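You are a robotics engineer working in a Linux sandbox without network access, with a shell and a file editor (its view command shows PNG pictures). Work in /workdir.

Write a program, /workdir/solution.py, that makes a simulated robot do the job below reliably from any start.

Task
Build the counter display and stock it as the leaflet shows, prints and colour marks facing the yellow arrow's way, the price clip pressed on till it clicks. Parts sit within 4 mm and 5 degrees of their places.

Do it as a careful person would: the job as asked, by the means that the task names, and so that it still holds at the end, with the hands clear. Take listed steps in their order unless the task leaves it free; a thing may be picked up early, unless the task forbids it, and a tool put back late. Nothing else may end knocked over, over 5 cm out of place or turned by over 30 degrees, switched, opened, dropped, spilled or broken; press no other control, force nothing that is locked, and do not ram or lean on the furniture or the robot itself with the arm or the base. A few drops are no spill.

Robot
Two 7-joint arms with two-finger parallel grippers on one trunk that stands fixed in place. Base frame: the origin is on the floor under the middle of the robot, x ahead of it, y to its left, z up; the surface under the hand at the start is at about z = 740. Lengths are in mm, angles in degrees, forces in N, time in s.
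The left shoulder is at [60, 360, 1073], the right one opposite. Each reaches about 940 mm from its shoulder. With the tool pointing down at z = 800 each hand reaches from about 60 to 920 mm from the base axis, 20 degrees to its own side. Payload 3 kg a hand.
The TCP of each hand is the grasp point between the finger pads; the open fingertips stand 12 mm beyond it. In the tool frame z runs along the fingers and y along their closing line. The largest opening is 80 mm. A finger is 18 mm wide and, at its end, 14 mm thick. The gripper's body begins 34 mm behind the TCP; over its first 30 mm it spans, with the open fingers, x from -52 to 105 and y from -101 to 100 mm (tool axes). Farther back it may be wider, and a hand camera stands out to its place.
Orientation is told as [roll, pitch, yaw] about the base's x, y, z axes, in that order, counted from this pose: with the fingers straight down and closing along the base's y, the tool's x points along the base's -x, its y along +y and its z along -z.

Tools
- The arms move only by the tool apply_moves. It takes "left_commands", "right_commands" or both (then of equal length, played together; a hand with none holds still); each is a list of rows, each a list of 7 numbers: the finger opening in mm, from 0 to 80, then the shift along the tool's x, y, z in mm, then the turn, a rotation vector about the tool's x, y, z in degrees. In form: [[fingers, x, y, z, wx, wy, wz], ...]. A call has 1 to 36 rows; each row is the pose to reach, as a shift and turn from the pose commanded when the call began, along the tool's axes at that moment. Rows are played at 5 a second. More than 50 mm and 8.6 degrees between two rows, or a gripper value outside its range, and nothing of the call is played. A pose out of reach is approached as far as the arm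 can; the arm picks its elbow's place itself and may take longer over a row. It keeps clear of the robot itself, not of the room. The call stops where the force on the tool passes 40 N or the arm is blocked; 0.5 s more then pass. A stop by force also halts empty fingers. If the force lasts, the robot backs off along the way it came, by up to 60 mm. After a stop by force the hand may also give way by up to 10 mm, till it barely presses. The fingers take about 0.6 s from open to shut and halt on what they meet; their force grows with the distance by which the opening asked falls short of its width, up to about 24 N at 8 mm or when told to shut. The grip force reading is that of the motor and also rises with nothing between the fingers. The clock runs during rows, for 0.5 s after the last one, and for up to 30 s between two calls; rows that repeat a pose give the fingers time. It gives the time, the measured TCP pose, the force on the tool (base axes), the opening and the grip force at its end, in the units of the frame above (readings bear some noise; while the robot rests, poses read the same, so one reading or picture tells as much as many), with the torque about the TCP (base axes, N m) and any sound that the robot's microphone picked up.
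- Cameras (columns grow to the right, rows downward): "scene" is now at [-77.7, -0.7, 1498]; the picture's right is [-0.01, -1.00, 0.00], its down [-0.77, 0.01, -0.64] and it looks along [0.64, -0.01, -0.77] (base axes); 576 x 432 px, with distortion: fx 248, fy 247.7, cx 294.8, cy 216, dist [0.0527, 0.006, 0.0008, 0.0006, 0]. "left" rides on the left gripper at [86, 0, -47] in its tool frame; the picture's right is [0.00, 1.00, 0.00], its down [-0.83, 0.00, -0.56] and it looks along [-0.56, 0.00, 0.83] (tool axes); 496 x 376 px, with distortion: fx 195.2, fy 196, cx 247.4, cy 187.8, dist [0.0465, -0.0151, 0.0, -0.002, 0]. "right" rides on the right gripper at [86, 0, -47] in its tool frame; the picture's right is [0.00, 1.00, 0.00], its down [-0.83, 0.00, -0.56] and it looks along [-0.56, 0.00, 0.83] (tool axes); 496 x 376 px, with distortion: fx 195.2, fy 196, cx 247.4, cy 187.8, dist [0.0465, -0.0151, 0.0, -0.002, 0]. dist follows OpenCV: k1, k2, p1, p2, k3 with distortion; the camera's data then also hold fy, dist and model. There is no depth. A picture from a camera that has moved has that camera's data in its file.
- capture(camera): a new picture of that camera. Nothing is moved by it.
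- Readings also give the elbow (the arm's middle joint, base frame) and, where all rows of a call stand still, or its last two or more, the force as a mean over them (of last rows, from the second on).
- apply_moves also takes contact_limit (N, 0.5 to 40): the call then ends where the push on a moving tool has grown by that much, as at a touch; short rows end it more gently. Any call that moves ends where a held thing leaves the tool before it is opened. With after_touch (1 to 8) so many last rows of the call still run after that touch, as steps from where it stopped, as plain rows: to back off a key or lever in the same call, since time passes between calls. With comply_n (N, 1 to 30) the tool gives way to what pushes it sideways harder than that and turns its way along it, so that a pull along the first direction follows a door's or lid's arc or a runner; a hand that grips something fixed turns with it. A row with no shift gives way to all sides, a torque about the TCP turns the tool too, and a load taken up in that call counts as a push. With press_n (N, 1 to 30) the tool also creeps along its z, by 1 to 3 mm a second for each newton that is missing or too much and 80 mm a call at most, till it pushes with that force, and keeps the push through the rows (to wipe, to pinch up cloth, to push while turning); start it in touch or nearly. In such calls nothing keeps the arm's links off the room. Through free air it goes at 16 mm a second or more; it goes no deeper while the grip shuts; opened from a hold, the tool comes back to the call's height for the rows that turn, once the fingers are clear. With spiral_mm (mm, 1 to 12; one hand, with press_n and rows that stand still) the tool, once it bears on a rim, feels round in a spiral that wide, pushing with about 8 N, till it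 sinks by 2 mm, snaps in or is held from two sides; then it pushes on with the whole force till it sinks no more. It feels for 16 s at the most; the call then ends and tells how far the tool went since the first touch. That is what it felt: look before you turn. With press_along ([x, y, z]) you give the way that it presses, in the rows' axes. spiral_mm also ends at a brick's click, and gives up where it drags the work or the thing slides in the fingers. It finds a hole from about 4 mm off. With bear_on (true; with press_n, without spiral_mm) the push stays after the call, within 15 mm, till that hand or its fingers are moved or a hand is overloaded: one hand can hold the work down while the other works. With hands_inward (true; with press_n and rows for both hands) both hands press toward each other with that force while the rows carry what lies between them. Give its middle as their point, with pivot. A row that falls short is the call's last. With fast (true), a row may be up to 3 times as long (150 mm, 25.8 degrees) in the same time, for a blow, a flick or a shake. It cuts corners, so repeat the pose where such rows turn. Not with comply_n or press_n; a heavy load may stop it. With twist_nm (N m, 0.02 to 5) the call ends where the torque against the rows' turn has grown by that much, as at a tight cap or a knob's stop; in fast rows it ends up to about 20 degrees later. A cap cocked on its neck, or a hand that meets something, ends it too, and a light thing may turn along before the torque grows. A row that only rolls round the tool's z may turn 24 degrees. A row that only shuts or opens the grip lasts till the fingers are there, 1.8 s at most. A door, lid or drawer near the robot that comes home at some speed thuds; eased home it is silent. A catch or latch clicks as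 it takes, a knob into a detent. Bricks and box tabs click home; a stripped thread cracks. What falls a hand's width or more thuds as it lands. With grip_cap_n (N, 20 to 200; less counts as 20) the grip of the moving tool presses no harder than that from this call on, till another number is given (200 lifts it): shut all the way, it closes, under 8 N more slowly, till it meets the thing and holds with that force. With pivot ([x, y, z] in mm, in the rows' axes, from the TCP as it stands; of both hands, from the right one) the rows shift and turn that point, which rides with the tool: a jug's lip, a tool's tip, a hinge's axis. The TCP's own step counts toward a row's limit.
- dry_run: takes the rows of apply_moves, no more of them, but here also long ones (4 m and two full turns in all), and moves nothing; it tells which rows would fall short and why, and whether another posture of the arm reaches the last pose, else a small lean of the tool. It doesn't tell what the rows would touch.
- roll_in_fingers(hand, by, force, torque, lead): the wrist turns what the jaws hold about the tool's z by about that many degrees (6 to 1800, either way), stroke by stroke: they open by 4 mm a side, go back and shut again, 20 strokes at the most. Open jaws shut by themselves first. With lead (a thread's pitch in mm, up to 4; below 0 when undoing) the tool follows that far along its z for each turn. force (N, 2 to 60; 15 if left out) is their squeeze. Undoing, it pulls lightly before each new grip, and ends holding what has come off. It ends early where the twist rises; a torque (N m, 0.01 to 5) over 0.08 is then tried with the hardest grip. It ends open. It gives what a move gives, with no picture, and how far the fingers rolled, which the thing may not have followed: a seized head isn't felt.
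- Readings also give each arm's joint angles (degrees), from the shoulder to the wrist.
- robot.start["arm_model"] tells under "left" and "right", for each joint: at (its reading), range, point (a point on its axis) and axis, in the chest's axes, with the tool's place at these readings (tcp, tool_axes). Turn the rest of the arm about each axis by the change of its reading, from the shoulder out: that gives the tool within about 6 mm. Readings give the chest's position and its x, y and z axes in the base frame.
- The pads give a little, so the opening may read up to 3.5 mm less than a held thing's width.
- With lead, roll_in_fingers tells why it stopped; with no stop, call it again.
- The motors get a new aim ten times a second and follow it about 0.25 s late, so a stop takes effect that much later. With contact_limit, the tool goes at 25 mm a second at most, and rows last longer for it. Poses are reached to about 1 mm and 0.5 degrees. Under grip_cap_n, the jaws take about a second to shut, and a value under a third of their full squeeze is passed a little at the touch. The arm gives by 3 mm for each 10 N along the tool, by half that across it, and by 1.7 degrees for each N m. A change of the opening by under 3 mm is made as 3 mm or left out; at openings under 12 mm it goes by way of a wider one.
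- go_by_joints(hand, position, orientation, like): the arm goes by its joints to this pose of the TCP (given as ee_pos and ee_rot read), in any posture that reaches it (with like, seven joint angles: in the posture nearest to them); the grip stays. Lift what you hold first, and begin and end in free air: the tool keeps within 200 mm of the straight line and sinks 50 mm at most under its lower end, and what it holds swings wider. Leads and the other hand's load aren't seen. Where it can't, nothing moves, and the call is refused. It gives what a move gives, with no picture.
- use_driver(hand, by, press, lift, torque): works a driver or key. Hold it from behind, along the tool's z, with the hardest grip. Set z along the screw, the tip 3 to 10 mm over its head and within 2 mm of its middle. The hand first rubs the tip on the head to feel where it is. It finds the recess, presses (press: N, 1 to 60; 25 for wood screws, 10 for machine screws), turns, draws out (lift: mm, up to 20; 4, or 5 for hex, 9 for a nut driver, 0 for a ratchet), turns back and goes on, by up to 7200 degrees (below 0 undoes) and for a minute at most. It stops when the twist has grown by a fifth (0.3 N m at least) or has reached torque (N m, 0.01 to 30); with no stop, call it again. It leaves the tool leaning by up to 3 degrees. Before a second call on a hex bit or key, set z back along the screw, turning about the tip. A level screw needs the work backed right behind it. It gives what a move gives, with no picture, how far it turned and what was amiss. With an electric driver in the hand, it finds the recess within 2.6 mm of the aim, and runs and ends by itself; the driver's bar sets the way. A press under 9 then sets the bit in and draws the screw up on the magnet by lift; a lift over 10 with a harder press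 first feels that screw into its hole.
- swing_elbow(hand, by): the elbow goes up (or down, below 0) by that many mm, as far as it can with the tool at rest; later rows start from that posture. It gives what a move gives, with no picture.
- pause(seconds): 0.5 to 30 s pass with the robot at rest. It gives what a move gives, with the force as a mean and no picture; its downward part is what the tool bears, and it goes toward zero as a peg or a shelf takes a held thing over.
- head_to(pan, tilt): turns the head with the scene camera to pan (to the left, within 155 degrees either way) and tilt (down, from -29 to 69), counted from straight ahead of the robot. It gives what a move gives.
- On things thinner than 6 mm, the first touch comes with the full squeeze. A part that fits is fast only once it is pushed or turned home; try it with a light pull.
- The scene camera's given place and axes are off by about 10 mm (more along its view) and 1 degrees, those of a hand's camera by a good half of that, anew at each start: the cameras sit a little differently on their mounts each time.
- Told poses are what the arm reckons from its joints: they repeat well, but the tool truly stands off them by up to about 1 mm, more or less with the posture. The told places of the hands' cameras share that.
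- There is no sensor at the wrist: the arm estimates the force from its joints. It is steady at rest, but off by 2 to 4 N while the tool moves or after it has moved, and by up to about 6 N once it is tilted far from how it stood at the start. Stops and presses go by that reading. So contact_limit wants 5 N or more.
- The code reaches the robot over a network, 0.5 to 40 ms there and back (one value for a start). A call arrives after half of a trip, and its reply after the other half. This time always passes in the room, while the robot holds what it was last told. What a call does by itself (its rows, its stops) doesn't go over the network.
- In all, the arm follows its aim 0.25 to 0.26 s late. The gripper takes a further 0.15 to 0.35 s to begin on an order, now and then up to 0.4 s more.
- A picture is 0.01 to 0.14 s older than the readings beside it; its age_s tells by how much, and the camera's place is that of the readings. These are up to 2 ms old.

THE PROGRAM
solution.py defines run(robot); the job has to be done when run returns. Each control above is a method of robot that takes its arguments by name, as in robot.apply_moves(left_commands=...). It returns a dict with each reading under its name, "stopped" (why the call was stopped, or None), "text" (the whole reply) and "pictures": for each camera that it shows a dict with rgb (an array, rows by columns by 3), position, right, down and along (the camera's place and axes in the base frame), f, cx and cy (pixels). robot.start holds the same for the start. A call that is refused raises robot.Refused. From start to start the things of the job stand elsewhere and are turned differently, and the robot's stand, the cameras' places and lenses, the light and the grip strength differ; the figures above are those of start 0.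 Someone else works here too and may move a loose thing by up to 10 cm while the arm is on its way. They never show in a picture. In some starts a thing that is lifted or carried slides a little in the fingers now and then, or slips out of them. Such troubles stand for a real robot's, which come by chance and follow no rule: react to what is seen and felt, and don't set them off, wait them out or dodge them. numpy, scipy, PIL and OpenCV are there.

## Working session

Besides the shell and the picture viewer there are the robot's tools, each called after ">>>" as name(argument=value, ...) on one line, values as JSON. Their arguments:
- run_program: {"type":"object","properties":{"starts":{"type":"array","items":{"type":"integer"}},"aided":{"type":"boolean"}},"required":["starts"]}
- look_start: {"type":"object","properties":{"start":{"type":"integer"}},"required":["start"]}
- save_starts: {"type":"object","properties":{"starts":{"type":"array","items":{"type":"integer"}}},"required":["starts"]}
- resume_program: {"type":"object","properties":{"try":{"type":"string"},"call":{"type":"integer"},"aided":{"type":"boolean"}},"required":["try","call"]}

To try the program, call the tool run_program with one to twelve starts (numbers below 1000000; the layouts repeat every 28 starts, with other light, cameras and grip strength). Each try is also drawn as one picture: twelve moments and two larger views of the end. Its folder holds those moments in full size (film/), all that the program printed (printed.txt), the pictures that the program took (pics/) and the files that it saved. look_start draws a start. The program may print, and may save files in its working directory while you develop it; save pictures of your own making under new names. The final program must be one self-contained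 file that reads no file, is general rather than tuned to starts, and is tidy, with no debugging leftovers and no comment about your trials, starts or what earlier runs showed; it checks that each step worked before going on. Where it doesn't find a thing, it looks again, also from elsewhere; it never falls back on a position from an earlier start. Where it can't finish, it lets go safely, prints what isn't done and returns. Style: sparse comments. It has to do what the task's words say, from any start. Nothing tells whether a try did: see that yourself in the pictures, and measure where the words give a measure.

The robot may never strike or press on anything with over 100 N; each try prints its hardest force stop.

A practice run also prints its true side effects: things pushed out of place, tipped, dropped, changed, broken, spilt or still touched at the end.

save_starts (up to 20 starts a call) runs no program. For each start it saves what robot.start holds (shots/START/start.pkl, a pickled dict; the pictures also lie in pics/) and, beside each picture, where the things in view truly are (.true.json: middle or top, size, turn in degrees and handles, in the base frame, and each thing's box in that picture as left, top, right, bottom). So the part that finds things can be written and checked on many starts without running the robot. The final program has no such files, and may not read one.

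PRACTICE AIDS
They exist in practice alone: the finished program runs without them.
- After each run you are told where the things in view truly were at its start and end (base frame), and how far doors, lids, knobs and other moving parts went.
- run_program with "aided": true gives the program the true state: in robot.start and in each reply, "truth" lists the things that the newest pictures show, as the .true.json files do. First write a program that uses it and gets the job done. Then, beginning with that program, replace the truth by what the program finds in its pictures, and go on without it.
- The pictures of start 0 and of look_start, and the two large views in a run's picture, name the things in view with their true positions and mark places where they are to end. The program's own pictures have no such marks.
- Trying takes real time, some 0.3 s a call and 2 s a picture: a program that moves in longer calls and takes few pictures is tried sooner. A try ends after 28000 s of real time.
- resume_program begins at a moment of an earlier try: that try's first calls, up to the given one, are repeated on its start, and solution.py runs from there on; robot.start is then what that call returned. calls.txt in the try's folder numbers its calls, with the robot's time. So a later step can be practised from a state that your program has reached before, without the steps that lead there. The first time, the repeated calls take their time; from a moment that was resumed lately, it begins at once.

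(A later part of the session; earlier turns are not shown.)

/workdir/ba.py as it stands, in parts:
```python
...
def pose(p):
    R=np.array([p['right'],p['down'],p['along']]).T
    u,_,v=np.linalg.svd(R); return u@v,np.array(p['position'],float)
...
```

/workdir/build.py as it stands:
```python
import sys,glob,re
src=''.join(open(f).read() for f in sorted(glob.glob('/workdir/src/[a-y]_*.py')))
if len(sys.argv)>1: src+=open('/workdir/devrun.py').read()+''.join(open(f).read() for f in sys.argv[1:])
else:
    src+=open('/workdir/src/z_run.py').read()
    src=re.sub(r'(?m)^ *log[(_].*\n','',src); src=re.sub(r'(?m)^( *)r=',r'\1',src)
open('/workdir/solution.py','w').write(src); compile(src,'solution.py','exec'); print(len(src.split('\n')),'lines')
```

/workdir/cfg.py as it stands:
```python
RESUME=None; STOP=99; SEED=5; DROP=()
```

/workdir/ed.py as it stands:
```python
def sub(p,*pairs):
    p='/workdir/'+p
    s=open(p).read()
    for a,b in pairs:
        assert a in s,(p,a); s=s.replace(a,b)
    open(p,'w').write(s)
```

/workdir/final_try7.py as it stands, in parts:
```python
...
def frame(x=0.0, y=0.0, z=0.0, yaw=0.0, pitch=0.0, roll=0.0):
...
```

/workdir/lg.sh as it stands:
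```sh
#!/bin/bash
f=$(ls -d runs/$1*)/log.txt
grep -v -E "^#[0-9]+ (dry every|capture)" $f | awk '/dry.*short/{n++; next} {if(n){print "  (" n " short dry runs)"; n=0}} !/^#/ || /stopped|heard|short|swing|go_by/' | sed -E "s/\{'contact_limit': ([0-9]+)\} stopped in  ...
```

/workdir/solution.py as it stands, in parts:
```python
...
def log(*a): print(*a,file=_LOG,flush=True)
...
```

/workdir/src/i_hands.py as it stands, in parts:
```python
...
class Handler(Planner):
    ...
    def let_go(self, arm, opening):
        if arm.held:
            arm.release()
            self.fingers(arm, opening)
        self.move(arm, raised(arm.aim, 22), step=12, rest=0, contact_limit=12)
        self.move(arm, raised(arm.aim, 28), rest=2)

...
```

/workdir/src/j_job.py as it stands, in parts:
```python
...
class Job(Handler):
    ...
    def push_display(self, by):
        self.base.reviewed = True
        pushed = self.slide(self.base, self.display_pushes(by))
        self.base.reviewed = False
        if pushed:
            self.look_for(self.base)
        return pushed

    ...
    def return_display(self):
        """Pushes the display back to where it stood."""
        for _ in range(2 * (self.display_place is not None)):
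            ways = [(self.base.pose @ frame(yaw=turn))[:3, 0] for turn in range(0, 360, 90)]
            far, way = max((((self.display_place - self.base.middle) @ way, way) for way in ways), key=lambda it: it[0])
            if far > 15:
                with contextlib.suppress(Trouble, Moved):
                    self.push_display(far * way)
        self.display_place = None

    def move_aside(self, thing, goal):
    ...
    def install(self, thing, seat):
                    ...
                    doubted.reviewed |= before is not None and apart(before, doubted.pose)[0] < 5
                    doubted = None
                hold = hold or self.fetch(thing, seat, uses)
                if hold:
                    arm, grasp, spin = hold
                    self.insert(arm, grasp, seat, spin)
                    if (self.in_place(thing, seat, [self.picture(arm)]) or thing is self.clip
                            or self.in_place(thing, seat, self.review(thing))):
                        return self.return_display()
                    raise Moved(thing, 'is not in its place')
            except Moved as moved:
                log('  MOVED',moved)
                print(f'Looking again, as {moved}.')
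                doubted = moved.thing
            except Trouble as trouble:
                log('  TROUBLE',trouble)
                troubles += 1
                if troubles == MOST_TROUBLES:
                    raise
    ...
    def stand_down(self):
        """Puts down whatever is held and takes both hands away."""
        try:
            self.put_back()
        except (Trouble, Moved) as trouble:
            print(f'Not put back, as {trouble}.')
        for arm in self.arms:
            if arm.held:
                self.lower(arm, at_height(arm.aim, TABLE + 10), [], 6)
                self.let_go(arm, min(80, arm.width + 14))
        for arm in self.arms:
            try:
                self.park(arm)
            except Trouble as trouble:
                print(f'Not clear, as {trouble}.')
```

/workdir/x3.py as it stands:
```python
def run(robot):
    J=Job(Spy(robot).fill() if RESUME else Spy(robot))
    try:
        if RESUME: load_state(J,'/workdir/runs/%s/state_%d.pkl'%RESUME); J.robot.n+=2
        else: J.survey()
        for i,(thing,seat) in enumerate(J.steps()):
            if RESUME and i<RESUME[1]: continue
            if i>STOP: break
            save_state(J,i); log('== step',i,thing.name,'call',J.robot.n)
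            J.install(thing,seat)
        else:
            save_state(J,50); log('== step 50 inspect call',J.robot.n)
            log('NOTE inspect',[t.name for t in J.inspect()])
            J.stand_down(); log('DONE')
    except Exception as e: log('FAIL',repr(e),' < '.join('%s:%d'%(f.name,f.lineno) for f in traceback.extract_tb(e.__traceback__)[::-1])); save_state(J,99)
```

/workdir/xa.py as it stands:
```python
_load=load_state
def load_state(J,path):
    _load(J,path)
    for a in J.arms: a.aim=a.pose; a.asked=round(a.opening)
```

```bash
cd /workdir && grep -n "MOVED\|found yellow lip" -A1 runs/073_start244/log.txt | sed -n '/MOVED/,$p' | cut -c1-100 | head -16; echo "RESUME=('073_start244',15); STOP=99; SEED=5; DROP=()" > cfg.py && python build.py cfg.py devstate.py xa.py x3.py
```

```text
1033:  MOVED the yellow lip balm has left the fingers
1034-#694 dry every row is in reach
--
1043:  found yellow lip balm 1097 0.61 0.62 (443.3 165.1 750.9 | 0.0 90.0 -1.4) 
1044-  turns yellow lip balm [1191, 1191, 1191, 1191]
--
1050:  found yellow lip balm 1742 0.57 0.59 (515.0 166.7 750.9 | -88.7 0.0 90.0) 
1051-  turns yellow lip balm [2008, 2001, 1999, 1994]
--
1057:  found yellow lip balm 2445 0.57 0.58 (515.1 166.7 750.9 | -88.6 0.0 90.0) 
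1058-  turns yellow lip balm [2869, 2859, 2857, 2854]
--
1065:  found yellow lip balm 2443 0.57 0.58 (515.1 166.7 750.9 | -88.6 0.0 90.0) 
1066-  turns yellow lip balm [2870, 2861, 2857, 2854]
--
1073:  found yellow lip balm 2958 0.54 0.56 (515.0 166.7 750.9 | -88.6 0.0 90.0) 
2959 lines
```

>>> resume_program(try="073_start244", call=700)

```text
start 244: the program ran to its end; ended at 1713 s after 272 calls; force stops 0; side effects: none; picture: runs/074_start244/film.png
truly, at the start (base frame, mm): display base middle [423.0, 30.0, 758.0], turned -92.0 degrees; stepped wing middle [419.0, 392.0, 849.0], turned -93.0 degrees; stepped wing middle [416.0, 355.0, 849.0], turned -93.0 degrees; back brace middle [412.0, 286.0, 777.0], turned -3.0 degrees; header card middle [414.0, 321.0, 799.0], turned -3.0 degrees; round topper middle [329.0, 236.0, 785.0], turned -3.0 degrees; lip balm tier middle [462.0, -260.0, 762.0], turned -90.0 degrees; lip balm carton middle [268.0, -260.0, 785.0], turned -90.0 degrees; lip balm carton middle [268.0, -148.0, 785.0], turned -90.0 degrees; serum tier middle [528.0, -260.0, 762.0], turned -90.0 degrees; serum bottle middle [268.0, -316.0, 788.0], turned -90.0 degrees; serum bottle middle [326.0, -293.0, 788.0], turned -90.0 degrees; serum bottle middle [268.0, -204.0, 788.0], turned -90.0 degrees; cream tier middle [396.0, -260.0, 762.0], turned -90.0 degrees; cream carton middle [328.0, -428.0, 782.0], turned 27.0 degrees; cream carton middle [326.0, -161.0, 791.0], turned -90.0 degrees
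truly, at the end (base frame, mm): display base middle [432.0, 32.0, 758.0], turned -90.0 degrees; stepped wing middle [442.0, -80.0, 844.0], turned -90.0 degrees; stepped wing middle [445.0, 143.0, 844.0], turned -90.0 degrees; back brace middle [526.0, 31.0, 812.0], turned -91.0 degrees; header card middle [506.0, 32.0, 942.0], turned -91.0 degrees; round topper middle [506.0, -44.0, 990.0], turned -91.0 degrees; lip balm tier middle [375.0, 33.0, 793.0], turned -91.0 degrees; lip balm carton middle [377.0, 99.0, 822.0], turned -90.0 degrees; lip balm carton middle [375.0, 32.0, 822.0], turned -91.0 degrees; lip balm carton middle [374.0, -34.0, 822.0], turned -91.0 degrees; serum tier middle [423.0, 31.0, 829.0], turned -91.0 degrees; serum bottle middle [424.0, 97.0, 861.0], turned 95.0 degrees; serum bottle middle [423.0, 31.0, 861.0], turned 117.0 degrees; serum bottle middle [422.0, -35.0, 861.0], turned -166.0 degrees; cream tier middle [472.0, 31.0, 865.0], turned -91.0 degrees; cream carton middle [473.0, 97.0, 900.0], turned -91.0 degrees
Looking again, as the yellow lip balm is not where it was.
```

```bash
cd /workdir && ./lg.sh 074_start244 170 | grep -v "search\|turns\|tumbled\|held still" | head -70
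```

```text
== step 15 yellow lip balm call 656
 MOVED the yellow lip balm is not where it was
 (1 short dry runs)
#686 go_by r t1232 n0 [430.4, -569.9, 1139.9] [0.0, -0.2, 0.1] w 80.0 F [0.8, -0.1, -1.2] {'hand': 'right'} 
 found yellow lip balm 577 0.45 0.55 (443.0 164.9 750.9 | 91.1 -0.0 90.0) 
 found yellow lip balm 792 0.59 0.46 (443.2 164.9 750.9 | 91.6 0.0 90.0) 
 found yellow lip balm 998 0.56 0.44 (443.2 164.9 750.9 | 91.5 0.0 90.0) 
 found yellow lip balm 1607 0.56 0.46 (515.2 166.9 750.9 | -88.4 0.0 90.0) 
 found yellow lip balm 1604 0.56 0.46 (515.2 166.9 750.9 | -88.3 0.0 90.0) 
 found yellow lip balm 2168 0.54 0.47 (515.2 166.9 750.9 | -88.4 0.0 90.0) 
 plan base right 4.4 (0.0 131.1 26.0 | -90.0 -31.0 0.0) of 4
 cross 0.27
 recheck base 0.35 [-1.7 0.8 0. 0. 0. -0. ]
 still there base 0.20 0.28
 found 15102 0.36 0.50 (309.4 32.8 740.0 | -90.3 0.0 0.0) 
 found yellow lip balm 1686 0.75 0.60 (515.3 166.8 750.9 | -88.7 0.0 90.0) 
 found yellow lip balm 2620 0.74 0.54 (515.3 166.6 750.9 | -88.9 0.0 90.0) 
 found yellow lip balm 4412 0.76 0.56 (515.2 166.7 750.9 | -88.8 0.0 90.0) 
 found yellow lip balm 6289 0.76 0.59 (515.3 166.7 750.9 | -88.7 0.0 90.0) 
 plan yellow lip balm right 9.0 (-0.0 14.6 2.2 | 90.0 -62.0 -180.0) of 8
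 cross 0.44
 recheck yellow lip balm 0.54 [0.5 0. 1.5 0. 0.2 0. ]
 sight yellow lip balm [ 0.7 0.1 -0.4 -0.1 0.8 0.1] yellow 0.72/57
 taker sees [ 0.2 -0.2 0. 0. -0. 0. ] (np.float64(0.7304752272325368), 56)
 sight yellow lip balm [-1.1 0.7 0.5 0.2 0.5 0.1] yellow 0.48/211 base 0.53/488 cream t 0.67/355 lip bal 0.64/587 serum t 0.57/425
 cross 0.45
 lowered yellow lip balm left 0.4
 sight yellow lip balm [-0.3 0. 0.1 0.1 0.3 -0. ] yellow 0.41/161 base 0.60/304 cream t 0.63/269 lip bal 0.59/526 serum t 0.47/362
 cross 0.41
 sits yellow lip balm [0.7 0.6 1.2 0.6 0.3 0.2]
 placed yellow lip balm 0.62/127
 sits yellow lip balm [0.7 0.6 0.4 0.1 0.2 0.1]
 plan base right 3.2 (-0.0 -128.5 24.5 | 90.0 -12.0 0.0) of 5
 cross 0.29
 recheck base 0.53 [0.4 0.1 0. 0. 0. 0. ]
 still there base 0.24 0.52
== step 16 header call 848
 plan header left 0.4 (0.0 0.0 86.0 | 0.0 0.0 0.0) of 337
 recheck header 0.76 [ 2.3 1.3 0. 0.6 -0. -0.3]
 sight header [ 1.2 0.7 0.5 -0.2 -0. 0. ] header 0.78/534 base 0.25/190 near wi 0.46/90 far win 0.64/110 cream t 0.58/218 lip bal 0.75/366 serum t 0.72/324
 cross 0.51
 lowered header left 0.3
 sight header [ 0.1 0. -0.3 0. -0.2 -0. ] header 0.79/372 base 0.25/195 near wi 0.49/99 far win 0.60/92 cream t 0.54/224 lip bal 0.76/371 serum t 0.69/315
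 cross 0.46
 sits header [0.5 0.1 1.4 0.1 0.1 0.1]
 placed header 0.72/455
 sits header [0.7 0.5 1.3 0.6 0.3 0. ]
== step 17 topper call 878
 plan topper right 2.4 (0.0 -3.9 19.0 | 180.0 0.0 0.0) of 18
 recheck topper 0.68 [-0.3 -0.7 0.1 0.3 -0.2 1. ]
 sight topper [-1.2 0.7 0.2 0.1 -0.1 0.3] topper 0.56/107 base 0.29/251 header 0.53/273
 cross 0.25
 sight topper [-0.1 0. 0.1 0.3 0.2 -0. ] topper 0.65/109 base 0.32/261 header 0.67/321
 cross 0.30
 lowered topper left -1.8
 sight topper [-0.1 0. 0.2 0.2 0. 0.2] topper 0.59/81 base 0.29/272 header 0.60/322
 cross 0.22
 sits topper [1.1 0.2 0.4 1.3 0.5 0. ]
 placed topper 0.55/81
 sits topper [1.1 0.2 0.1 0.7 1. 0.3]
== step 50 inspect call 913
 inspect base 0.40/334 header 0.59/308 topper 0.82/92 brace 0.61/20 near win 0.47/93 far wing 0.69/79 cream ti 0.60/357 lip balm 0.72/481 serum ti 0.67/406 clip 0.66/208 
 sits clip [0.9 0.3 0.9 0.8 0.1 0.1]
 sits near wing [0.4 1. 0.9 0. 0.1 0.2]
 sits far wing [0.8 1.6 0.9 0.1 0.2 0.4]
 sits brace [0.4 0.6 0.5 0.6 0.3 0.3]
 sits lip balm tier [0.6 0.6 0.7 0.2 0.1 0.1]
 sits serum tier [1. 0.5 0.8 0.3 0.1 0.1]
 sits cream tier [0.6 0.6 1. 0.3 0.1 0.1]
 sits pink cream [1.2 3. 0.2 1.5 0.5 0.4]
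```

```bash
cd /workdir && python - <<'E'
from ed import sub
sub('src/j_job.py',
('''                        return self.return_display()
''','''                        self.return_display()
                        return
'''),
('''                self.let_go(arm, min(80, arm.width + 14))
        for arm in self.arms:
''','''                self.let_go(arm, min(80, arm.width + 14))
        self.return_display()
        for arm in self.arms:
'''),
('''        """Pushes the display back to where it stood."""
        for _ in range(2 * (self.display_place is not None)):
            ways = [(self.base.pose @ frame(yaw=turn))[:3, 0] for turn in range(0, 360, 90)]
            far, way = max((((self.display_place - self.base.middle) @ way, way) for way in ways), key=lambda it: it[0])
            if far > 15:
                with contextlib.suppress(Trouble, Moved):
                    self.push_display(far * way)
        self.display_place = None
''','''        """Pushes the display back to where it stood, if it was pushed away."""
        if self.display_place is None:
            return
        for _ in range(3):
            off = (self.display_place - self.base.middle) @ self.base.pose[:3, :2]
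            if abs(off).max() < 15:
                self.display_place = None
                return
            with contextlib.suppress(Trouble, Moved):
                self.push_display(self.base.pose[:3, :2] @ (off * (abs(off) == abs(off).max())))
        self.display_place = None
        print('The display does not go back to where it stood.')
'''))
E
sed -n '/def rake_out/,/def move_aside/p' src/j_job.py; echo "RESUME=('073_start239',0); STOP=0; SEED=5; DROP=()" > cfg.py && python build.py cfg.py devstate.py x3.py
```

```text
    def rake_out(self, thing, goal):
        """Draws fallen goods sideways, with the fingertips behind them, to where there is room to grip them."""
        if not thing.goods or thing.host or thing.pose[2, 2] > 0.9:
            return False
        thing.pose, thing.sure = thing.pose @ spins_of(thing, thing.pose)[0], False
        return self.slide(thing, [plan for way in (thing.bearing - 90, thing.bearing + 90)
                                  for plan in self.drags(thing, goal, raking_grasps(thing, way, 12), [(way, 0)])])

    def push_display(self, by):
        self.base.reviewed = True
        pushed = self.slide(self.base, self.display_pushes(by))
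        self.base.reviewed = False
        if pushed:
            self.look_for(self.base)
        return pushed

    def shift_display(self, thing, _):
        """Pushes the display away from a thing that has fallen beside it, for the time being."""
        if thing.host or self.display_place is not None or self.brace.host is not self.base:
            return False
        self.display_place = self.base.middle
        if any(self.push_display(by) for by in self.display_shifts(thing)[:4]):
            return True
        self.display_place = None
        return False

    def return_display(self):
        """Pushes the display back to where it stood, if it was pushed away."""
        if self.display_place is None:
            return
        for _ in range(3):
            off = (self.display_place - self.base.middle) @ self.base.pose[:3, :2]
            if abs(off).max() < 15:
                self.display_place = None
                return
            with contextlib.suppress(Trouble, Moved):
                self.push_display(self.base.pose[:3, :2] @ (off * (abs(off) == abs(off).max())))
        self.display_place = None
        print('The display does not go back to where it stood.')

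    def move_aside(self, thing, goal):
2961 lines
```

>>> resume_program(try="073_start239", call=50)

```text
start 239: the program ran to its end; ended at 186 s after 70 calls; force stops 0; side effects: none; picture: runs/075_start239/film.png
truly, at the start (base frame, mm): display base middle [411.0, 61.0, 758.0], turned -1.0 degrees; stepped wing middle [433.0, 422.0, 849.0], turned -104.0 degrees; stepped wing middle [425.0, 390.0, 849.0], turned -104.0 degrees; back brace middle [407.0, 322.0, 777.0], turned -14.0 degrees; header card middle [416.0, 356.0, 799.0], turned -14.0 degrees; round topper middle [316.0, 288.0, 785.0], turned -14.0 degrees; lip balm tier middle [486.0, -255.0, 762.0], turned -91.0 degrees; lip balm carton middle [292.0, -252.0, 785.0], turned -91.0 degrees; lip balm carton middle [230.0, -244.0, 776.0], turned -83.0 degrees; lip balm carton middle [290.0, -364.0, 785.0], turned -91.0 degrees; serum tier middle [552.0, -257.0, 762.0], turned -91.0 degrees; serum bottle middle [291.0, -308.0, 788.0], turned -91.0 degrees; serum bottle middle [349.0, -286.0, 788.0], turned -91.0 degrees; serum bottle middle [293.0, -196.0, 788.0], turned -91.0 degrees; cream tier middle [420.0, -254.0, 762.0], turned -91.0 degrees; cream carton middle [268.0, -439.0, 782.0], turned -135.0 degrees
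truly, at the end (base frame, mm): display base middle [410.0, 62.0, 758.0], turned -1.0 degrees; stepped wing middle [433.0, 424.0, 849.0], turned -104.0 degrees; stepped wing middle [425.0, 390.0, 849.0], turned -104.0 degrees; back brace middle [407.0, 322.0, 777.0], turned -14.0 degrees; header card middle [416.0, 356.0, 799.0], turned -14.0 degrees; round topper middle [316.0, 288.0, 785.0], turned -14.0 degrees; lip balm tier middle [486.0, -255.0, 762.0], turned -91.0 degrees; lip balm carton middle [292.0, -252.0, 785.0], turned -91.0 degrees; lip balm carton middle [230.0, -244.0, 776.0], turned -83.0 degrees; lip balm carton middle [290.0, -364.0, 785.0], turned -91.0 degrees; serum tier middle [552.0, -257.0, 762.0], turned -91.0 degrees; serum bottle middle [291.0, -308.0, 788.0], turned -91.0 degrees; serum bottle middle [349.0, -286.0, 788.0], turned -91.0 degrees; serum bottle middle [293.0, -196.0, 788.0], turned -91.0 degrees; cream tier middle [420.0, -254.0, 762.0], turned -91.0 degrees; cream carton middle [268.0, -439.0, 782.0], turned -135.0 degrees
```

```bash
cd /workdir && ./lg.sh 075_start239 170 | grep -v "search\|turns\|tumbled" | tail -22
```

```text
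 cross 0.13
 recheck clip 0.62 [-0.4 0. -0.1 0. 0.3 0. ]
#61 apply l t89 n15 [445.3, 234.4, 772.8] [75.0, 5.1, 0.1] w 23.8 F [0.0, -0.3, 0.7] cl5 STOP row 10
 found clip 2065 0.26 0.87 (486.6 241.7 754.4 | 165.8 0.0 90.0) 
 plan clip left 3.1 (-46.0 12.7 -7.2 | 15.0 0.0 -90.0) of 9
 cross 0.49
 recheck clip 0.74 [-0.4 0. 0.6 0. 0.2 0. ]
#78 apply l t124 n15 [529.8, 223.9, 764.1] [165.8, -15.0, -0.1] w 22.5 F [0.3, 0.8, 1.3] cl5 STOP row 15
 held still 0.85 0.20 0.67 slid 0.80 0.20 0.67 [ 0.5 0.2 -0.3 -0.1 -0.7 -0.1]
 sight clip [ 0.4 0.1 -0.3 0. -0.7 0.4] clip 0.69/201
 taker sees [-0.2 -0.1 0.6 0. 0. -0. ] (np.float64(0.748640448852707), 177)
 held still 1.25 0.65 0.61 slid 1.26 0.65 0.69 [ 0.5 0.2 -3.1 -0.6 -0.3 -0.1]
 sight clip [ 0.6 0.2 -3.2 -0.7 -0.1 -0.2] clip 0.69/220 base 0.55/1572
 cross 0.41
 held still 1.28 0.65 0.63 slid 1.24 0.66 0.66 [ 0.7 -0.1 -1.7 -0.2 -0.8 0. ]
 sight clip [ 0.2 -0. -0.2 0. 0.5 -0. ] clip 0.64/220 base 0.54/1486
 cross 0.41
#110 apply r t176 n7 [408.6, -45.9, 779.2] [-0.7, 14.9, -0.3] w 10.2 F [-1.9, 1.0, 1.1] cl8 STOP row 5
 lowered clip left 5.6
#115 apply r t181 n2 [408.3, -46.0, 778.0] [-0.7, 14.9, -0.5] w 10.2 F [-5.1, -1.0, 16.6] heard: snap
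 placed clip 0.84/145
 sits clip [0. 0.2 0.7 0.1 0.2 0. ]
```

```bash
cd /workdir && python - <<'E'
from ed import sub
sub('src/j_job.py',('''    def push_display(self, by):
''','''    def push_display(self, by):
        """Pushes the display over the table and sees where it has come to."""
'''))
E
python build.py && python lint.py | tail -4 && cp solution.py final_try8.py && rm -rf src_bak11 && cp -r src src_bak11 && awk 'length>125' solution.py | wc -l && grep -c "log(" solution.py
```

```text
2879 lines
attrs never read set()
2183 129 pairs[n][0], [pose @ pairs[n][1].pose for pose in (thing.pos
[]
1
3
```

>>> run_program(starts=[251,300,301,302,303,304,305,306,307,308,309,310])

```text
start 251: the program ran to its end; ended at 1132 s after 684 calls; force stops 0; side effects: none; picture: runs/076_start251/film.png
truly, at the start (base frame, mm): display base middle [499.0, 39.0, 758.0], turned -5.0 degrees; stepped wing middle [464.0, 390.0, 849.0], turned -90.0 degrees; stepped wing middle [463.0, 356.0, 849.0], turned -90.0 degrees; back brace middle [462.0, 286.0, 777.0], turned 0.0 degrees; header card middle [463.0, 321.0, 799.0], turned 0.0 degrees; round topper middle [382.0, 232.0, 785.0], turned 0.0 degrees; lip balm tier middle [562.0, -260.0, 762.0], turned -90.0 degrees; lip balm carton middle [368.0, -260.0, 785.0], turned -90.0 degrees; lip balm carton middle [368.0, -148.0, 785.0], turned -90.0 degrees; lip balm carton middle [377.0, -469.0, 751.0], turned 10.0 degrees; serum tier middle [628.0, -260.0, 762.0], turned -90.0 degrees; serum bottle middle [368.0, -316.0, 788.0], turned -90.0 degrees; serum bottle middle [426.0, -293.0, 788.0], turned -90.0 degrees; serum bottle middle [424.0, -448.0, 754.0], turned 171.0 degrees; cream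 tier middle [496.0, -260.0, 762.0], turned -90.0 degrees; cream carton middle [426.0, -359.0, 791.0], turned -90.0 degrees
truly, at the end (base frame, mm): display base middle [499.0, 38.0, 758.0], turned -5.0 degrees; stepped wing middle [611.0, 41.0, 844.0], turned -5.0 degrees; stepped wing middle [389.0, 58.0, 844.0], turned -4.0 degrees; back brace middle [506.0, 133.0, 812.0], turned -4.0 degrees; header card middle [505.0, 112.0, 942.0], turned -4.0 degrees; round topper middle [580.0, 106.0, 990.0], turned -5.0 degrees; lip balm tier middle [494.0, -18.0, 793.0], turned -5.0 degrees; lip balm carton middle [428.0, -12.0, 822.0], turned -5.0 degrees; lip balm carton middle [494.0, -19.0, 822.0], turned -5.0 degrees; lip balm carton middle [560.0, -24.0, 822.0], turned -5.0 degrees; serum tier middle [499.0, 30.0, 829.0], turned -5.0 degrees; serum bottle middle [434.0, 35.0, 861.0], turned -145.0 degrees; serum bottle middle [500.0, 30.0, 861.0], turned 172.0 degrees; serum bottle middle [565.0, 25.0, 861.0], turned 27.0 degrees; cream tier middle [502.0, 79.0, 865.0], turned -4.0 degrees; cream carton middle [436.0, 84.0, 900.0], turned -5.0 degrees
The display is built and stocked.

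start 300: the program ran to its end; ended at 1668 s after 988 calls; force stops 0; side effects: none; picture: runs/076_start300/film.png
truly, at the start (base frame, mm): display base middle [423.0, 30.0, 758.0], turned -92.0 degrees; stepped wing middle [419.0, 392.0, 849.0], turned -94.0 degrees; stepped wing middle [417.0, 355.0, 849.0], turned -94.0 degrees; back brace middle [412.0, 286.0, 777.0], turned -4.0 degrees; header card middle [414.0, 321.0, 799.0], turned -4.0 degrees; round topper middle [329.0, 235.0, 785.0], turned -4.0 degrees; lip balm tier middle [462.0, -260.0, 762.0], turned -90.0 degrees; lip balm carton middle [268.0, -260.0, 785.0], turned -90.0 degrees; lip balm carton middle [268.0, -148.0, 785.0], turned -90.0 degrees; serum tier middle [528.0, -260.0, 762.0], turned -90.0 degrees; serum bottle middle [268.0, -316.0, 788.0], turned -90.0 degrees; serum bottle middle [326.0, -293.0, 788.0], turned -90.0 degrees; serum bottle middle [268.0, -204.0, 788.0], turned -90.0 degrees; cream tier middle [396.0, -260.0, 762.0], turned -90.0 degrees; cream carton middle [327.0, -428.0, 782.0], turned 27.0 degrees; cream carton middle [326.0, -161.0, 791.0], turned -90.0 degrees
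truly, at the end (base frame, mm): display base middle [423.0, 28.0, 758.0], turned -93.0 degrees; stepped wing middle [430.0, -84.0, 844.0], turned -93.0 degrees; stepped wing middle [441.0, 139.0, 844.0], turned -93.0 degrees; back brace middle [518.0, 24.0, 812.0], turned -93.0 degrees; header card middle [499.0, 24.0, 942.0], turned -93.0 degrees; round topper middle [495.0, -50.0, 990.0], turned -93.0 degrees; lip balm tier middle [368.0, 30.0, 793.0], turned -93.0 degrees; lip balm carton middle [370.0, 96.0, 822.0], turned -93.0 degrees; lip balm carton middle [368.0, 30.0, 822.0], turned -93.0 degrees; lip balm carton middle [364.0, -36.0, 822.0], turned -92.0 degrees; serum tier middle [416.0, 28.0, 829.0], turned -93.0 degrees; serum bottle middle [418.0, 94.0, 861.0], turned 75.0 degrees; serum bottle middle [416.0, 28.0, 861.0], turned 84.0 degrees; serum bottle middle [412.0, -38.0, 861.0], turned 41.0 degrees; cream tier middle [465.0, 26.0, 865.0], turned -93.0 degrees; cream carton middle [469.0, 92.0, 900.0], turned -93.0 degrees
Looking again, as the clip has left the fingers.
Looking again, as the far wing has left the fingers.
Trying again, as the far wing is not to be seen.
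Trying again, as the far wing is not to be seen.
Looking again, as the pink lip balm is not where it was.
Looking again, as the yellow lip balm is not where it was.
The display is built and stocked.

start 301: the program ran to its end; ended at 1093 s after 662 calls; force stops 0; side effects: none; picture: runs/076_start301/film.png
truly, at the start (base frame, mm): display base middle [423.0, 92.0, 758.0], turned -91.0 degrees; stepped wing middle [451.0, 448.0, 849.0], turned -94.0 degrees; stepped wing middle [448.0, 413.0, 849.0], turned -94.0 degrees; back brace middle [443.0, 343.0, 777.0], turned -4.0 degrees; header card middle [445.0, 378.0, 799.0], turned -4.0 degrees; round topper middle [360.0, 293.0, 785.0], turned -4.0 degrees; lip balm tier middle [515.0, -193.0, 762.0], turned -89.0 degrees; lip balm carton middle [321.0, -195.0, 785.0], turned -89.0 degrees; lip balm carton middle [320.0, -83.0, 785.0], turned -89.0 degrees; lip balm carton middle [395.0, -377.0, 776.0], turned 7.0 degrees; serum tier middle [581.0, -192.0, 762.0], turned -89.0 degrees; serum bottle middle [322.0, -251.0, 788.0], turned -89.0 degrees; serum bottle middle [379.0, -227.0, 788.0], turned -89.0 degrees; serum bottle middle [320.0, -139.0, 788.0], turned -89.0 degrees; cream tier middle [449.0, -194.0, 762.0], turned -89.0 degrees; cream carton middle [475.0, -380.0, 782.0], turned -9.0 degrees
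truly, at the end (base frame, mm): display base middle [423.0, 91.0, 758.0], turned -92.0 degrees; stepped wing middle [431.0, -20.0, 844.0], turned -92.0 degrees; stepped wing middle [440.0, 202.0, 844.0], turned -92.0 degrees; back brace middle [519.0, 87.0, 812.0], turned -92.0 degrees; header card middle [499.0, 89.0, 942.0], turned -92.0 degrees; round topper middle [496.0, 13.0, 990.0], turned -92.0 degrees; lip balm tier middle [367.0, 94.0, 793.0], turned -93.0 degrees; lip balm carton middle [370.0, 160.0, 822.0], turned -93.0 degrees; lip balm carton middle [366.0, 94.0, 822.0], turned -93.0 degrees; lip balm carton middle [364.0, 28.0, 822.0], turned -93.0 degrees; serum tier middle [416.0, 91.0, 829.0], turned -92.0 degrees; serum bottle middle [418.0, 157.0, 861.0], turned -162.0 degrees; serum bottle middle [417.0, 91.0, 861.0], turned 90.0 degrees; serum bottle middle [413.0, 25.0, 861.0], turned 173.0 degrees; cream tier middle [465.0, 91.0, 865.0], turned -92.0 degrees; cream carton middle [467.0, 157.0, 900.0], turned -93.0 degrees
The display is built and stocked.

start 302: the program ran to its end; ended at 1030 s after 656 calls; force stops 0; side effects: none; picture: runs/076_start302/film.png
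truly, at the start (base frame, mm): display base middle [544.0, 182.0, 758.0], turned -3.0 degrees; stepped wing middle [602.0, 525.0, 849.0], turned -92.0 degrees; stepped wing middle [600.0, 490.0, 849.0], turned -92.0 degrees; back brace middle [597.0, 420.0, 777.0], turned -2.0 degrees; header card middle [598.0, 455.0, 799.0], turned -2.0 degrees; round topper middle [515.0, 368.0, 785.0], turned -2.0 degrees; lip balm tier middle [662.0, -160.0, 762.0], turned -90.0 degrees; lip balm carton middle [468.0, -160.0, 785.0], turned -90.0 degrees; lip balm carton middle [468.0, -48.0, 785.0], turned -90.0 degrees; lip balm carton middle [497.0, -326.0, 776.0], turned -113.0 degrees; serum tier middle [728.0, -160.0, 762.0], turned -90.0 degrees; serum bottle middle [468.0, -216.0, 788.0], turned -90.0 degrees; serum bottle middle [526.0, -193.0, 788.0], turned -90.0 degrees; serum bottle middle [468.0, -104.0, 788.0], turned -90.0 degrees; cream tier middle [596.0, -160.0, 762.0], turned -90.0 degrees; cream carton middle [526.0, -259.0, 791.0], turned -90.0 degrees
truly, at the end (base frame, mm): display base middle [546.0, 183.0, 758.0], turned -3.0 degrees; stepped wing middle [657.0, 188.0, 844.0], turned -3.0 degrees; stepped wing middle [435.0, 202.0, 844.0], turned -3.0 degrees; back brace middle [550.0, 277.0, 812.0], turned -4.0 degrees; header card middle [550.0, 258.0, 942.0], turned -4.0 degrees; round topper middle [625.0, 253.0, 990.0], turned -3.0 degrees; lip balm tier middle [543.0, 126.0, 793.0], turned -3.0 degrees; lip balm carton middle [478.0, 130.0, 822.0], turned -3.0 degrees; lip balm carton middle [543.0, 127.0, 822.0], turned -4.0 degrees; lip balm carton middle [609.0, 122.0, 822.0], turned -4.0 degrees; serum tier middle [545.0, 174.0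, 829.0], turned -4.0 degrees; serum bottle middle [479.0, 179.0, 861.0], turned -163.0 degrees; serum bottle middle [545.0, 175.0, 861.0], turned -168.0 degrees; serum bottle middle [611.0, 169.0, 861.0], turned -77.0 degrees; cream tier middle [548.0, 224.0, 865.0], turned -4.0 degrees; cream carton middle [482.0, 229.0, 900.0], turned -5.0 degrees
Looking again, as the topper could not be reached by the fingers.
The display is built and stocked.

start 303: the program ran to its end; ended at 1162 s after 689 calls; force stops 0; side effects: none; picture: runs/076_start303/film.png
truly, at the start (base frame, mm): display base middle [435.0, 102.0, 758.0], turned -169.0 degrees; stepped wing middle [368.0, 463.0, 849.0], turned -87.0 degrees; stepped wing middle [370.0, 430.0, 849.0], turned -87.0 degrees; back brace middle [373.0, 359.0, 777.0], turned 3.0 degrees; header card middle [371.0, 394.0, 799.0], turned 3.0 degrees; round topper middle [296.0, 300.0, 785.0], turned 3.0 degrees; lip balm tier middle [462.0, -205.0, 762.0], turned -92.0 degrees; lip balm carton middle [268.0, -198.0, 785.0], turned -92.0 degrees; lip balm carton middle [272.0, -86.0, 785.0], turned -92.0 degrees; lip balm carton middle [416.0, -389.0, 776.0], turned -132.0 degrees; serum tier middle [528.0, -207.0, 762.0], turned -92.0 degrees; serum bottle middle [267.0, -254.0, 788.0], turned -92.0 degrees; serum bottle middle [323.0, -294.0, 788.0], turned 16.0 degrees; serum bottle middle [270.0, -142.0, 788.0], turned -92.0 degrees; cream tier middle [396.0, -203.0, 762.0], turned -92.0 degrees; cream carton middle [280.0, -386.0, 782.0], turned -64.0 degrees
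truly, at the end (base frame, mm): display base middle [436.0, 101.0, 758.0], turned -169.0 degrees; stepped wing middle [329.0, 68.0, 844.0], turned -169.0 degrees; stepped wing middle [548.0, 108.0, 844.0], turned -169.0 degrees; back brace middle [454.0, 7.0, 812.0], turned -169.0 degrees; header card middle [451.0, 26.0, 942.0], turned -169.0 degrees; round topper middle [378.0, 13.0, 990.0], turned -169.0 degrees; lip balm tier middle [426.0, 156.0, 793.0], turned -170.0 degrees; lip balm carton middle [492.0, 168.0, 822.0], turned -170.0 degrees; lip balm carton middle [427.0, 156.0, 822.0], turned -170.0 degrees; lip balm carton middle [362.0, 144.0, 822.0], turned -169.0 degrees; serum tier middle [435.0, 107.0, 829.0], turned -169.0 degrees; serum bottle middle [499.0, 120.0, 861.0], turned -67.0 degrees; serum bottle middle [436.0, 107.0, 861.0], turned 125.0 degrees; serum bottle middle [370.0, 95.0, 861.0], turned -44.0 degrees; cream tier middle [444.0, 59.0, 865.0], turned -169.0 degrees; cream carton middle [509.0, 70.0, 900.0], turned -170.0 degrees
Looking again, as the yellow lip balm has left the fingers.
The display is built and stocked.

start 304: the program ran to its end; ended at 1045 s after 635 calls; force stops 0; side effects: none; picture: runs/076_start304/film.png
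truly, at the start (base frame, mm): display base middle [405.0, -34.0, 758.0], turned -176.0 degrees; stepped wing middle [421.0, 326.0, 849.0], turned -90.0 degrees; stepped wing middle [421.0, 293.0, 849.0], turned -90.0 degrees; back brace middle [420.0, 222.0, 777.0], turned 0.0 degrees; header card middle [420.0, 257.0, 799.0], turned 0.0 degrees; round topper middle [340.0, 167.0, 785.0], turned 0.0 degrees; lip balm tier middle [512.0, -360.0, 762.0], turned -90.0 degrees; lip balm carton middle [318.0, -360.0, 785.0], turned -90.0 degrees; lip balm carton middle [318.0, -248.0, 785.0], turned -90.0 degrees; lip balm carton middle [298.0, -538.0, 776.0], turned -33.0 degrees; serum tier middle [578.0, -360.0, 762.0], turned -90.0 degrees; serum bottle middle [318.0, -416.0, 788.0], turned -90.0 degrees; serum bottle middle [376.0, -393.0, 788.0], turned -90.0 degrees; serum bottle middle [318.0, -304.0, 788.0], turned -90.0 degrees; cream tier middle [446.0, -360.0, 762.0], turned -90.0 degrees; cream carton middle [376.0, -459.0, 791.0], turned -90.0 degrees
truly, at the end (base frame, mm): display base middle [405.0, -34.0, 758.0], turned -176.0 degrees; stepped wing middle [294.0, -55.0, 844.0], turned -176.0 degrees; stepped wing middle [516.0, -38.0, 844.0], turned -176.0 degrees; back brace middle [412.0, -129.0, 812.0], turned -175.0 degrees; header card middle [411.0, -109.0, 942.0], turned -175.0 degrees; round topper middle [336.0, -115.0, 990.0], turned -175.0 degrees; lip balm tier middle [401.0, 22.0, 793.0], turned -175.0 degrees; lip balm carton middle [467.0, 27.0, 822.0], turned -176.0 degrees; lip balm carton middle [401.0, 22.0, 822.0], turned -175.0 degrees; lip balm carton middle [335.0, 16.0, 822.0], turned -176.0 degrees; serum tier middle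 [405.0, -27.0, 829.0], turned -176.0 degrees; serum bottle middle [471.0, -22.0, 861.0], turned 11.0 degrees; serum bottle middle [405.0, -26.0, 861.0], turned 1.0 degrees; serum bottle middle [340.0, -32.0, 861.0], turned -11.0 degrees; cream tier middle [408.0, -75.0, 865.0], turned -176.0 degrees; cream carton middle [474.0, -70.0, 900.0], turned -176.0 degrees
The display is built and stocked.

start 305: the program ran to its end; ended at 2917 s after 2464 calls; force stops 0; side effects: none; picture: runs/076_start305/film.png
truly, at the start (base frame, mm): display base middle [481.0, 16.0, 758.0], turned -91.0 degrees; stepped wing middle [449.0, 384.0, 849.0], turned -101.0 degrees; stepped wing middle [443.0, 351.0, 849.0], turned -101.0 degrees; back brace middle [429.0, 282.0, 777.0], turned -11.0 degrees; header card middle [436.0, 317.0, 799.0], turned -11.0 degrees; round topper middle [340.0, 243.0, 785.0], turned -11.0 degrees; lip balm tier middle [499.0, -295.0, 762.0], turned -90.0 degrees; lip balm carton middle [305.0, -294.0, 785.0], turned -90.0 degrees; lip balm carton middle [305.0, -182.0, 785.0], turned -90.0 degrees; lip balm carton middle [302.0, -486.0, 776.0], turned 111.0 degrees; serum tier middle [565.0, -295.0, 762.0], turned -90.0 degrees; serum bottle middle [305.0, -350.0, 788.0], turned -90.0 degrees; serum bottle middle [363.0, -327.0, 788.0], turned -90.0 degrees; serum bottle middle [305.0, -238.0, 788.0], turned -90.0 degrees; cream tier middle [433.0, -294.0, 762.0], turned -90.0 degrees; cream carton middle [393.0, -476.0, 782.0], turned -71.0 degrees
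truly, at the end (base frame, mm): display base middle [474.0, 21.0, 758.0], turned -93.0 degrees; stepped wing middle [408.0, 393.0, 849.0], turned -101.0 degrees; stepped wing middle [402.0, 359.0, 849.0], turned -101.0 degrees; back brace middle [388.0, 290.0, 777.0], turned -11.0 degrees; header card middle [339.0, 336.0, 799.0], turned -12.0 degrees; round topper middle [299.0, 251.0, 785.0], turned -11.0 degrees; lip balm tier middle [499.0, -295.0, 762.0], turned -90.0 degrees; lip balm carton middle [305.0, -294.0, 785.0], turned -90.0 degrees; lip balm carton middle [305.0, -182.0, 785.0], turned -90.0 degrees; lip balm carton middle [302.0, -486.0, 776.0], turned 111.0 degrees; serum tier middle [565.0, -295.0, 762.0], turned -90.0 degrees; serum bottle middle [305.0, -350.0, 788.0], turned -90.0 degrees; serum bottle middle [363.0, -327.0, 788.0], turned -90.0 degrees; serum bottle middle [305.0, -238.0, 788.0], turned -90.0 degrees; cream tier middle [433.0, -294.0, 762.0], turned -90.0 degrees; cream carton middle [393.0, -476.0, 782.0], turned -71.0 degrees
Trying again, as the clip does not go in.
Trying again, as the clip does not go in.
Trying again, as the clip does not go in.
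Trying again, as the clip does not go in.
Stopped: the clip does not go in.
Not put back, as nothing bears the clip.
Not in place: clip, near wing, far wing, brace, lip balm tier, serum tier, cream tier, pink cream, green cream, yellow cream, pink serum, green serum, yellow serum, pink lip balm, green lip balm, yellow lip balm, header, topper.

start 306: the program ran to its end; ended at 1196 s after 734 calls; force stops 0; side effects: none; picture: runs/076_start306/film.png
truly, at the start (base frame, mm): display base middle [683.0, 111.0, 758.0], turned -93.0 degrees; stepped wing middle [613.0, 472.0, 849.0], turned -94.0 degrees; stepped wing middle [611.0, 437.0, 849.0], turned -94.0 degrees; back brace middle [606.0, 368.0, 777.0], turned -4.0 degrees; header card middle [608.0, 403.0, 799.0], turned -4.0 degrees; round topper middle [522.0, 318.0, 785.0], turned -4.0 degrees; lip balm tier middle [697.0, -203.0, 762.0], turned -91.0 degrees; lip balm carton middle [503.0, -199.0, 785.0], turned -91.0 degrees; lip balm carton middle [495.0, -380.0, 776.0], turned 158.0 degrees; lip balm carton middle [565.0, -403.0, 751.0], turned 1.0 degrees; serum tier middle [763.0, -204.0, 762.0], turned -91.0 degrees; serum bottle middle [502.0, -255.0, 788.0], turned -91.0 degrees; serum bottle middle [560.0, -233.0, 788.0], turned -91.0 degrees; serum bottle middle [504.0, -143.0, 788.0], turned -91.0 degrees; cream tier middle [631.0, -201.0, 762.0], turned -91.0 degrees; cream carton middle [632.0, -379.0, 782.0], turned -74.0 degrees
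truly, at the end (base frame, mm): display base middle [685.0, 111.0, 758.0], turned -94.0 degrees; stepped wing middle [689.0, 0.0, 844.0], turned -94.0 degrees; stepped wing middle [705.0, 222.0, 844.0], turned -94.0 degrees; back brace middle [779.0, 105.0, 812.0], turned -94.0 degrees; header card middle [760.0, 106.0, 942.0], turned -94.0 degrees; round topper middle [754.0, 32.0, 990.0], turned -94.0 degrees; lip balm tier middle [628.0, 116.0, 793.0], turned -94.0 degrees; lip balm carton middle [633.0, 182.0, 822.0], turned -94.0 degrees; lip balm carton middle [628.0, 116.0, 822.0], turned -94.0 degrees; lip balm carton middle [623.0, 51.0, 822.0], turned -94.0 degrees; serum tier middle [677.0, 112.0, 829.0], turned -94.0 degrees; serum bottle middle [681.0, 179.0, 861.0], turned 121.0 degrees; serum bottle middle [677.0, 112.0, 861.0], turned 110.0 degrees; serum bottle middle [672.0, 46.0, 861.0], turned 6.0 degrees; cream tier middle [726.0, 110.0, 865.0], turned -94.0 degrees; cream carton middle [731.0, 176.0, 900.0], turned -94.0 degrees
Looking again, as the clip is not where it was.
Looking again, as the cream tier has left the fingers.
The display is built and stocked.

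start 307: the program ran to its end; ended at 1123 s after 686 calls; force stops 0; side effects: none; picture: runs/076_start307/film.png
truly, at the start (base frame, mm): display base middle [499.0, 39.0, 758.0], turned -5.0 degrees; stepped wing middle [464.0, 390.0, 849.0], turned -90.0 degrees; stepped wing middle [463.0, 356.0, 849.0], turned -90.0 degrees; back brace middle [462.0, 286.0, 777.0], turned 0.0 degrees; header card middle [463.0, 321.0, 799.0], turned 0.0 degrees; round topper middle [382.0, 232.0, 785.0], turned 0.0 degrees; lip balm tier middle [562.0, -260.0, 762.0], turned -90.0 degrees; lip balm carton middle [368.0, -260.0, 785.0], turned -90.0 degrees; lip balm carton middle [368.0, -148.0, 785.0], turned -90.0 degrees; lip balm carton middle [377.0, -469.0, 751.0], turned 10.0 degrees; serum tier middle [628.0, -260.0, 762.0], turned -90.0 degrees; serum bottle middle [368.0, -316.0, 788.0], turned -90.0 degrees; serum bottle middle [426.0, -293.0, 788.0], turned -90.0 degrees; serum bottle middle [424.0, -448.0, 754.0], turned 171.0 degrees; cream tier middle [496.0, -260.0, 762.0], turned -90.0 degrees; cream carton middle [426.0, -359.0, 791.0], turned -90.0 degrees
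truly, at the end (base frame, mm): display base middle [501.0, 38.0, 758.0], turned -5.0 degrees; stepped wing middle [613.0, 39.0, 844.0], turned -5.0 degrees; stepped wing middle [392.0, 61.0, 844.0], turned -5.0 degrees; back brace middle [509.0, 132.0, 812.0], turned -6.0 degrees; header card middle [509.0, 112.0, 942.0], turned -6.0 degrees; round topper middle [584.0, 104.0, 990.0], turned -6.0 degrees; lip balm tier middle [497.0, -20.0, 793.0], turned -6.0 degrees; lip balm carton middle [431.0, -14.0, 822.0], turned -6.0 degrees; lip balm carton middle [497.0, -21.0, 822.0], turned -6.0 degrees; lip balm carton middle [562.0, -27.0, 822.0], turned -6.0 degrees; serum tier middle [501.0, 30.0, 829.0], turned -6.0 degrees; serum bottle middle [436.0, 36.0, 861.0], turned -157.0 degrees; serum bottle middle [502.0, 30.0, 861.0], turned -180.0 degrees; serum bottle middle [567.0, 24.0, 861.0], turned 22.0 degrees; cream tier middle [506.0, 79.0, 865.0], turned -5.0 degrees; cream carton middle [441.0, 85.0, 900.0], turned -6.0 degrees
The display is built and stocked.

start 308: the program ran to its end; ended at 1084 s after 654 calls; force stops 0; side effects: none; picture: runs/076_start308/film.png
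truly, at the start (base frame, mm): display base middle [482.0, 32.0, 758.0], turned -92.0 degrees; stepped wing middle [484.0, 394.0, 849.0], turned -97.0 degrees; stepped wing middle [479.0, 360.0, 849.0], turned -97.0 degrees; back brace middle [470.0, 290.0, 777.0], turned -7.0 degrees; header card middle [475.0, 325.0, 799.0], turned -7.0 degrees; round topper middle [384.0, 246.0, 785.0], turned -7.0 degrees; lip balm tier middle [562.0, -260.0, 762.0], turned -90.0 degrees; lip balm carton middle [368.0, -260.0, 785.0], turned -90.0 degrees; lip balm carton middle [368.0, -148.0, 785.0], turned -90.0 degrees; lip balm carton middle [395.0, -436.0, 776.0], turned 140.0 degrees; serum tier middle [628.0, -260.0, 762.0], turned -90.0 degrees; serum bottle middle [368.0, -316.0, 788.0], turned -90.0 degrees; serum bottle middle [426.0, -293.0, 788.0], turned -90.0 degrees; serum bottle middle [584.0, -431.0, 779.0], turned -147.0 degrees; cream tier middle [496.0, -260.0, 762.0], turned -90.0 degrees; cream carton middle [426.0, -359.0, 791.0], turned -90.0 degrees
truly, at the end (base frame, mm): display base middle [486.0, 31.0, 758.0], turned -92.0 degrees; stepped wing middle [493.0, -81.0, 844.0], turned -93.0 degrees; stepped wing middle [504.0, 142.0, 844.0], turned -93.0 degrees; back brace middle [582.0, 27.0, 812.0], turned -93.0 degrees; header card middle [562.0, 28.0, 942.0], turned -93.0 degrees; round topper middle [558.0, -45.0, 990.0], turned -92.0 degrees; lip balm tier middle [430.0, 33.0, 793.0], turned -93.0 degrees; lip balm carton middle [433.0, 99.0, 822.0], turned -93.0 degrees; lip balm carton middle [430.0, 34.0, 822.0], turned -93.0 degrees; lip balm carton middle [427.0, -33.0, 822.0], turned -93.0 degrees; serum tier middle [480.0, 32.0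, 829.0], turned -93.0 degrees; serum bottle middle [482.0, 98.0, 861.0], turned 111.0 degrees; serum bottle middle [480.0, 32.0, 861.0], turned 87.0 degrees; serum bottle middle [477.0, -35.0, 861.0], turned -37.0 degrees; cream tier middle [528.0, 29.0, 865.0], turned -93.0 degrees; cream carton middle [531.0, 95.0, 900.0], turned -93.0 degrees
The display is built and stocked.

start 309: the program ran to its end; ended at 1085 s after 668 calls; force stops 0; side effects: none; picture: runs/076_start309/film.png
truly, at the start (base frame, mm): display base middle [451.0, -10.0, 758.0], turned -90.0 degrees; stepped wing middle [461.0, 356.0, 849.0], turned -95.0 degrees; stepped wing middle [458.0, 322.0, 849.0], turned -95.0 degrees; back brace middle [452.0, 252.0, 777.0], turned -5.0 degrees; header card middle [455.0, 287.0, 799.0], turned -5.0 degrees; round topper middle [367.0, 204.0, 785.0], turned -5.0 degrees; lip balm tier middle [504.0, -294.0, 762.0], turned -87.0 degrees; lip balm carton middle [310.0, -305.0, 785.0], turned -87.0 degrees; lip balm carton middle [304.0, -193.0, 785.0], turned -87.0 degrees; lip balm carton middle [316.0, -416.0, 785.0], turned -87.0 degrees; serum tier middle [570.0, -291.0, 762.0], turned -87.0 degrees; serum bottle middle [313.0, -360.0, 788.0], turned -87.0 degrees; serum bottle middle [370.0, -334.0, 788.0], turned -87.0 degrees; serum bottle middle [311.0, -486.0, 779.0], turned -48.0 degrees; cream tier middle [438.0, -298.0, 762.0], turned -87.0 degrees; cream carton middle [371.0, -488.0, 782.0], turned -152.0 degrees
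truly, at the end (base frame, mm): display base middle [449.0, -10.0, 758.0], turned -89.0 degrees; stepped wing middle [463.0, -121.0, 844.0], turned -89.0 degrees; stepped wing middle [459.0, 102.0, 844.0], turned -89.0 degrees; back brace middle [544.0, -9.0, 812.0], turned -89.0 degrees; header card middle [524.0, -8.0, 942.0], turned -89.0 degrees; round topper middle [525.0, -82.0, 990.0], turned -89.0 degrees; lip balm tier middle [393.0, -10.0, 793.0], turned -89.0 degrees; lip balm carton middle [392.0, 56.0, 822.0], turned -89.0 degrees; lip balm carton middle [393.0, -11.0, 822.0], turned -89.0 degrees; lip balm carton middle [393.0, -77.0, 822.0], turned -89.0 degrees; serum tier middle [441.0, -10.0, 829.0], turned -89.0 degrees; serum bottle middle [440.0, 56.0, 861.0], turned 121.0 degrees; serum bottle middle [441.0, -10.0, 861.0], turned 114.0 degrees; serum bottle middle [442.0, -76.0, 861.0], turned 176.0 degrees; cream tier middle [491.0, -9.0, 865.0], turned -89.0 degrees; cream carton middle [490.0, 57.0, 900.0], turned -89.0 degrees
The display is built and stocked.

start 310: the program ran to its end; ended at 1117 s after 704 calls; force stops 0; side effects: none; picture: runs/076_start310/film.png
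truly, at the start (base frame, mm): display base middle [452.0, 150.0, 758.0], turned -91.0 degrees; stepped wing middle [465.0, 507.0, 849.0], turned -101.0 degrees; stepped wing middle [459.0, 474.0, 849.0], turned -101.0 degrees; back brace middle [445.0, 405.0, 777.0], turned -11.0 degrees; header card middle [452.0, 439.0, 799.0], turned -11.0 degrees; round topper middle [356.0, 366.0, 785.0], turned -11.0 degrees; lip balm tier middle [503.0, -145.0, 762.0], turned -89.0 degrees; lip balm carton middle [309.0, -149.0, 785.0], turned -89.0 degrees; lip balm carton middle [307.0, -37.0, 785.0], turned -89.0 degrees; lip balm carton middle [311.0, -261.0, 785.0], turned -89.0 degrees; serum tier middle [569.0, -144.0, 762.0], turned -89.0 degrees; serum bottle middle [310.0, -205.0, 788.0], turned -89.0 degrees; serum bottle middle [368.0, -181.0, 788.0], turned -89.0 degrees; serum bottle middle [308.0, -93.0, 788.0], turned -89.0 degrees; cream tier middle [437.0, -146.0, 762.0], turned -89.0 degrees; cream carton middle [379.0, -337.0, 782.0], turned 161.0 degrees
truly, at the end (base frame, mm): display base middle [455.0, 150.0, 758.0], turned -92.0 degrees; stepped wing middle [465.0, 38.0, 844.0], turned -92.0 degrees; stepped wing middle [471.0, 261.0, 844.0], turned -91.0 degrees; header card middle [531.0, 148.0, 942.0], turned -92.0 degrees; round topper middle [529.0, 73.0, 990.0], turned -91.0 degrees; lip balm tier middle [399.0, 150.0, 793.0], turned -92.0 degrees; lip balm carton middle [401.0, 215.0, 822.0], turned -92.0 degrees; lip balm carton middle [400.0, 149.0, 822.0], turned -92.0 degrees; lip balm carton middle [397.0, 85.0, 822.0], turned -92.0 degrees; serum tier middle [449.0, 150.0, 829.0], turned -92.0 degrees; serum bottle middle [452.0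, 216.0, 861.0], turned -163.0 degrees; serum bottle middle [449.0, 151.0, 861.0], turned 86.0 degrees; serum bottle middle [448.0, 84.0, 861.0], turned -166.0 degrees; cream tier middle [498.0, 148.0, 865.0], turned -91.0 degrees; cream carton middle [500.0, 215.0, 900.0], turned -91.0 degrees; cream carton middle [499.0, 148.0, 900.0], turned -91.0 degrees
Looking again, as the lip balm tier is not where it was.
The display is built and stocked.
```

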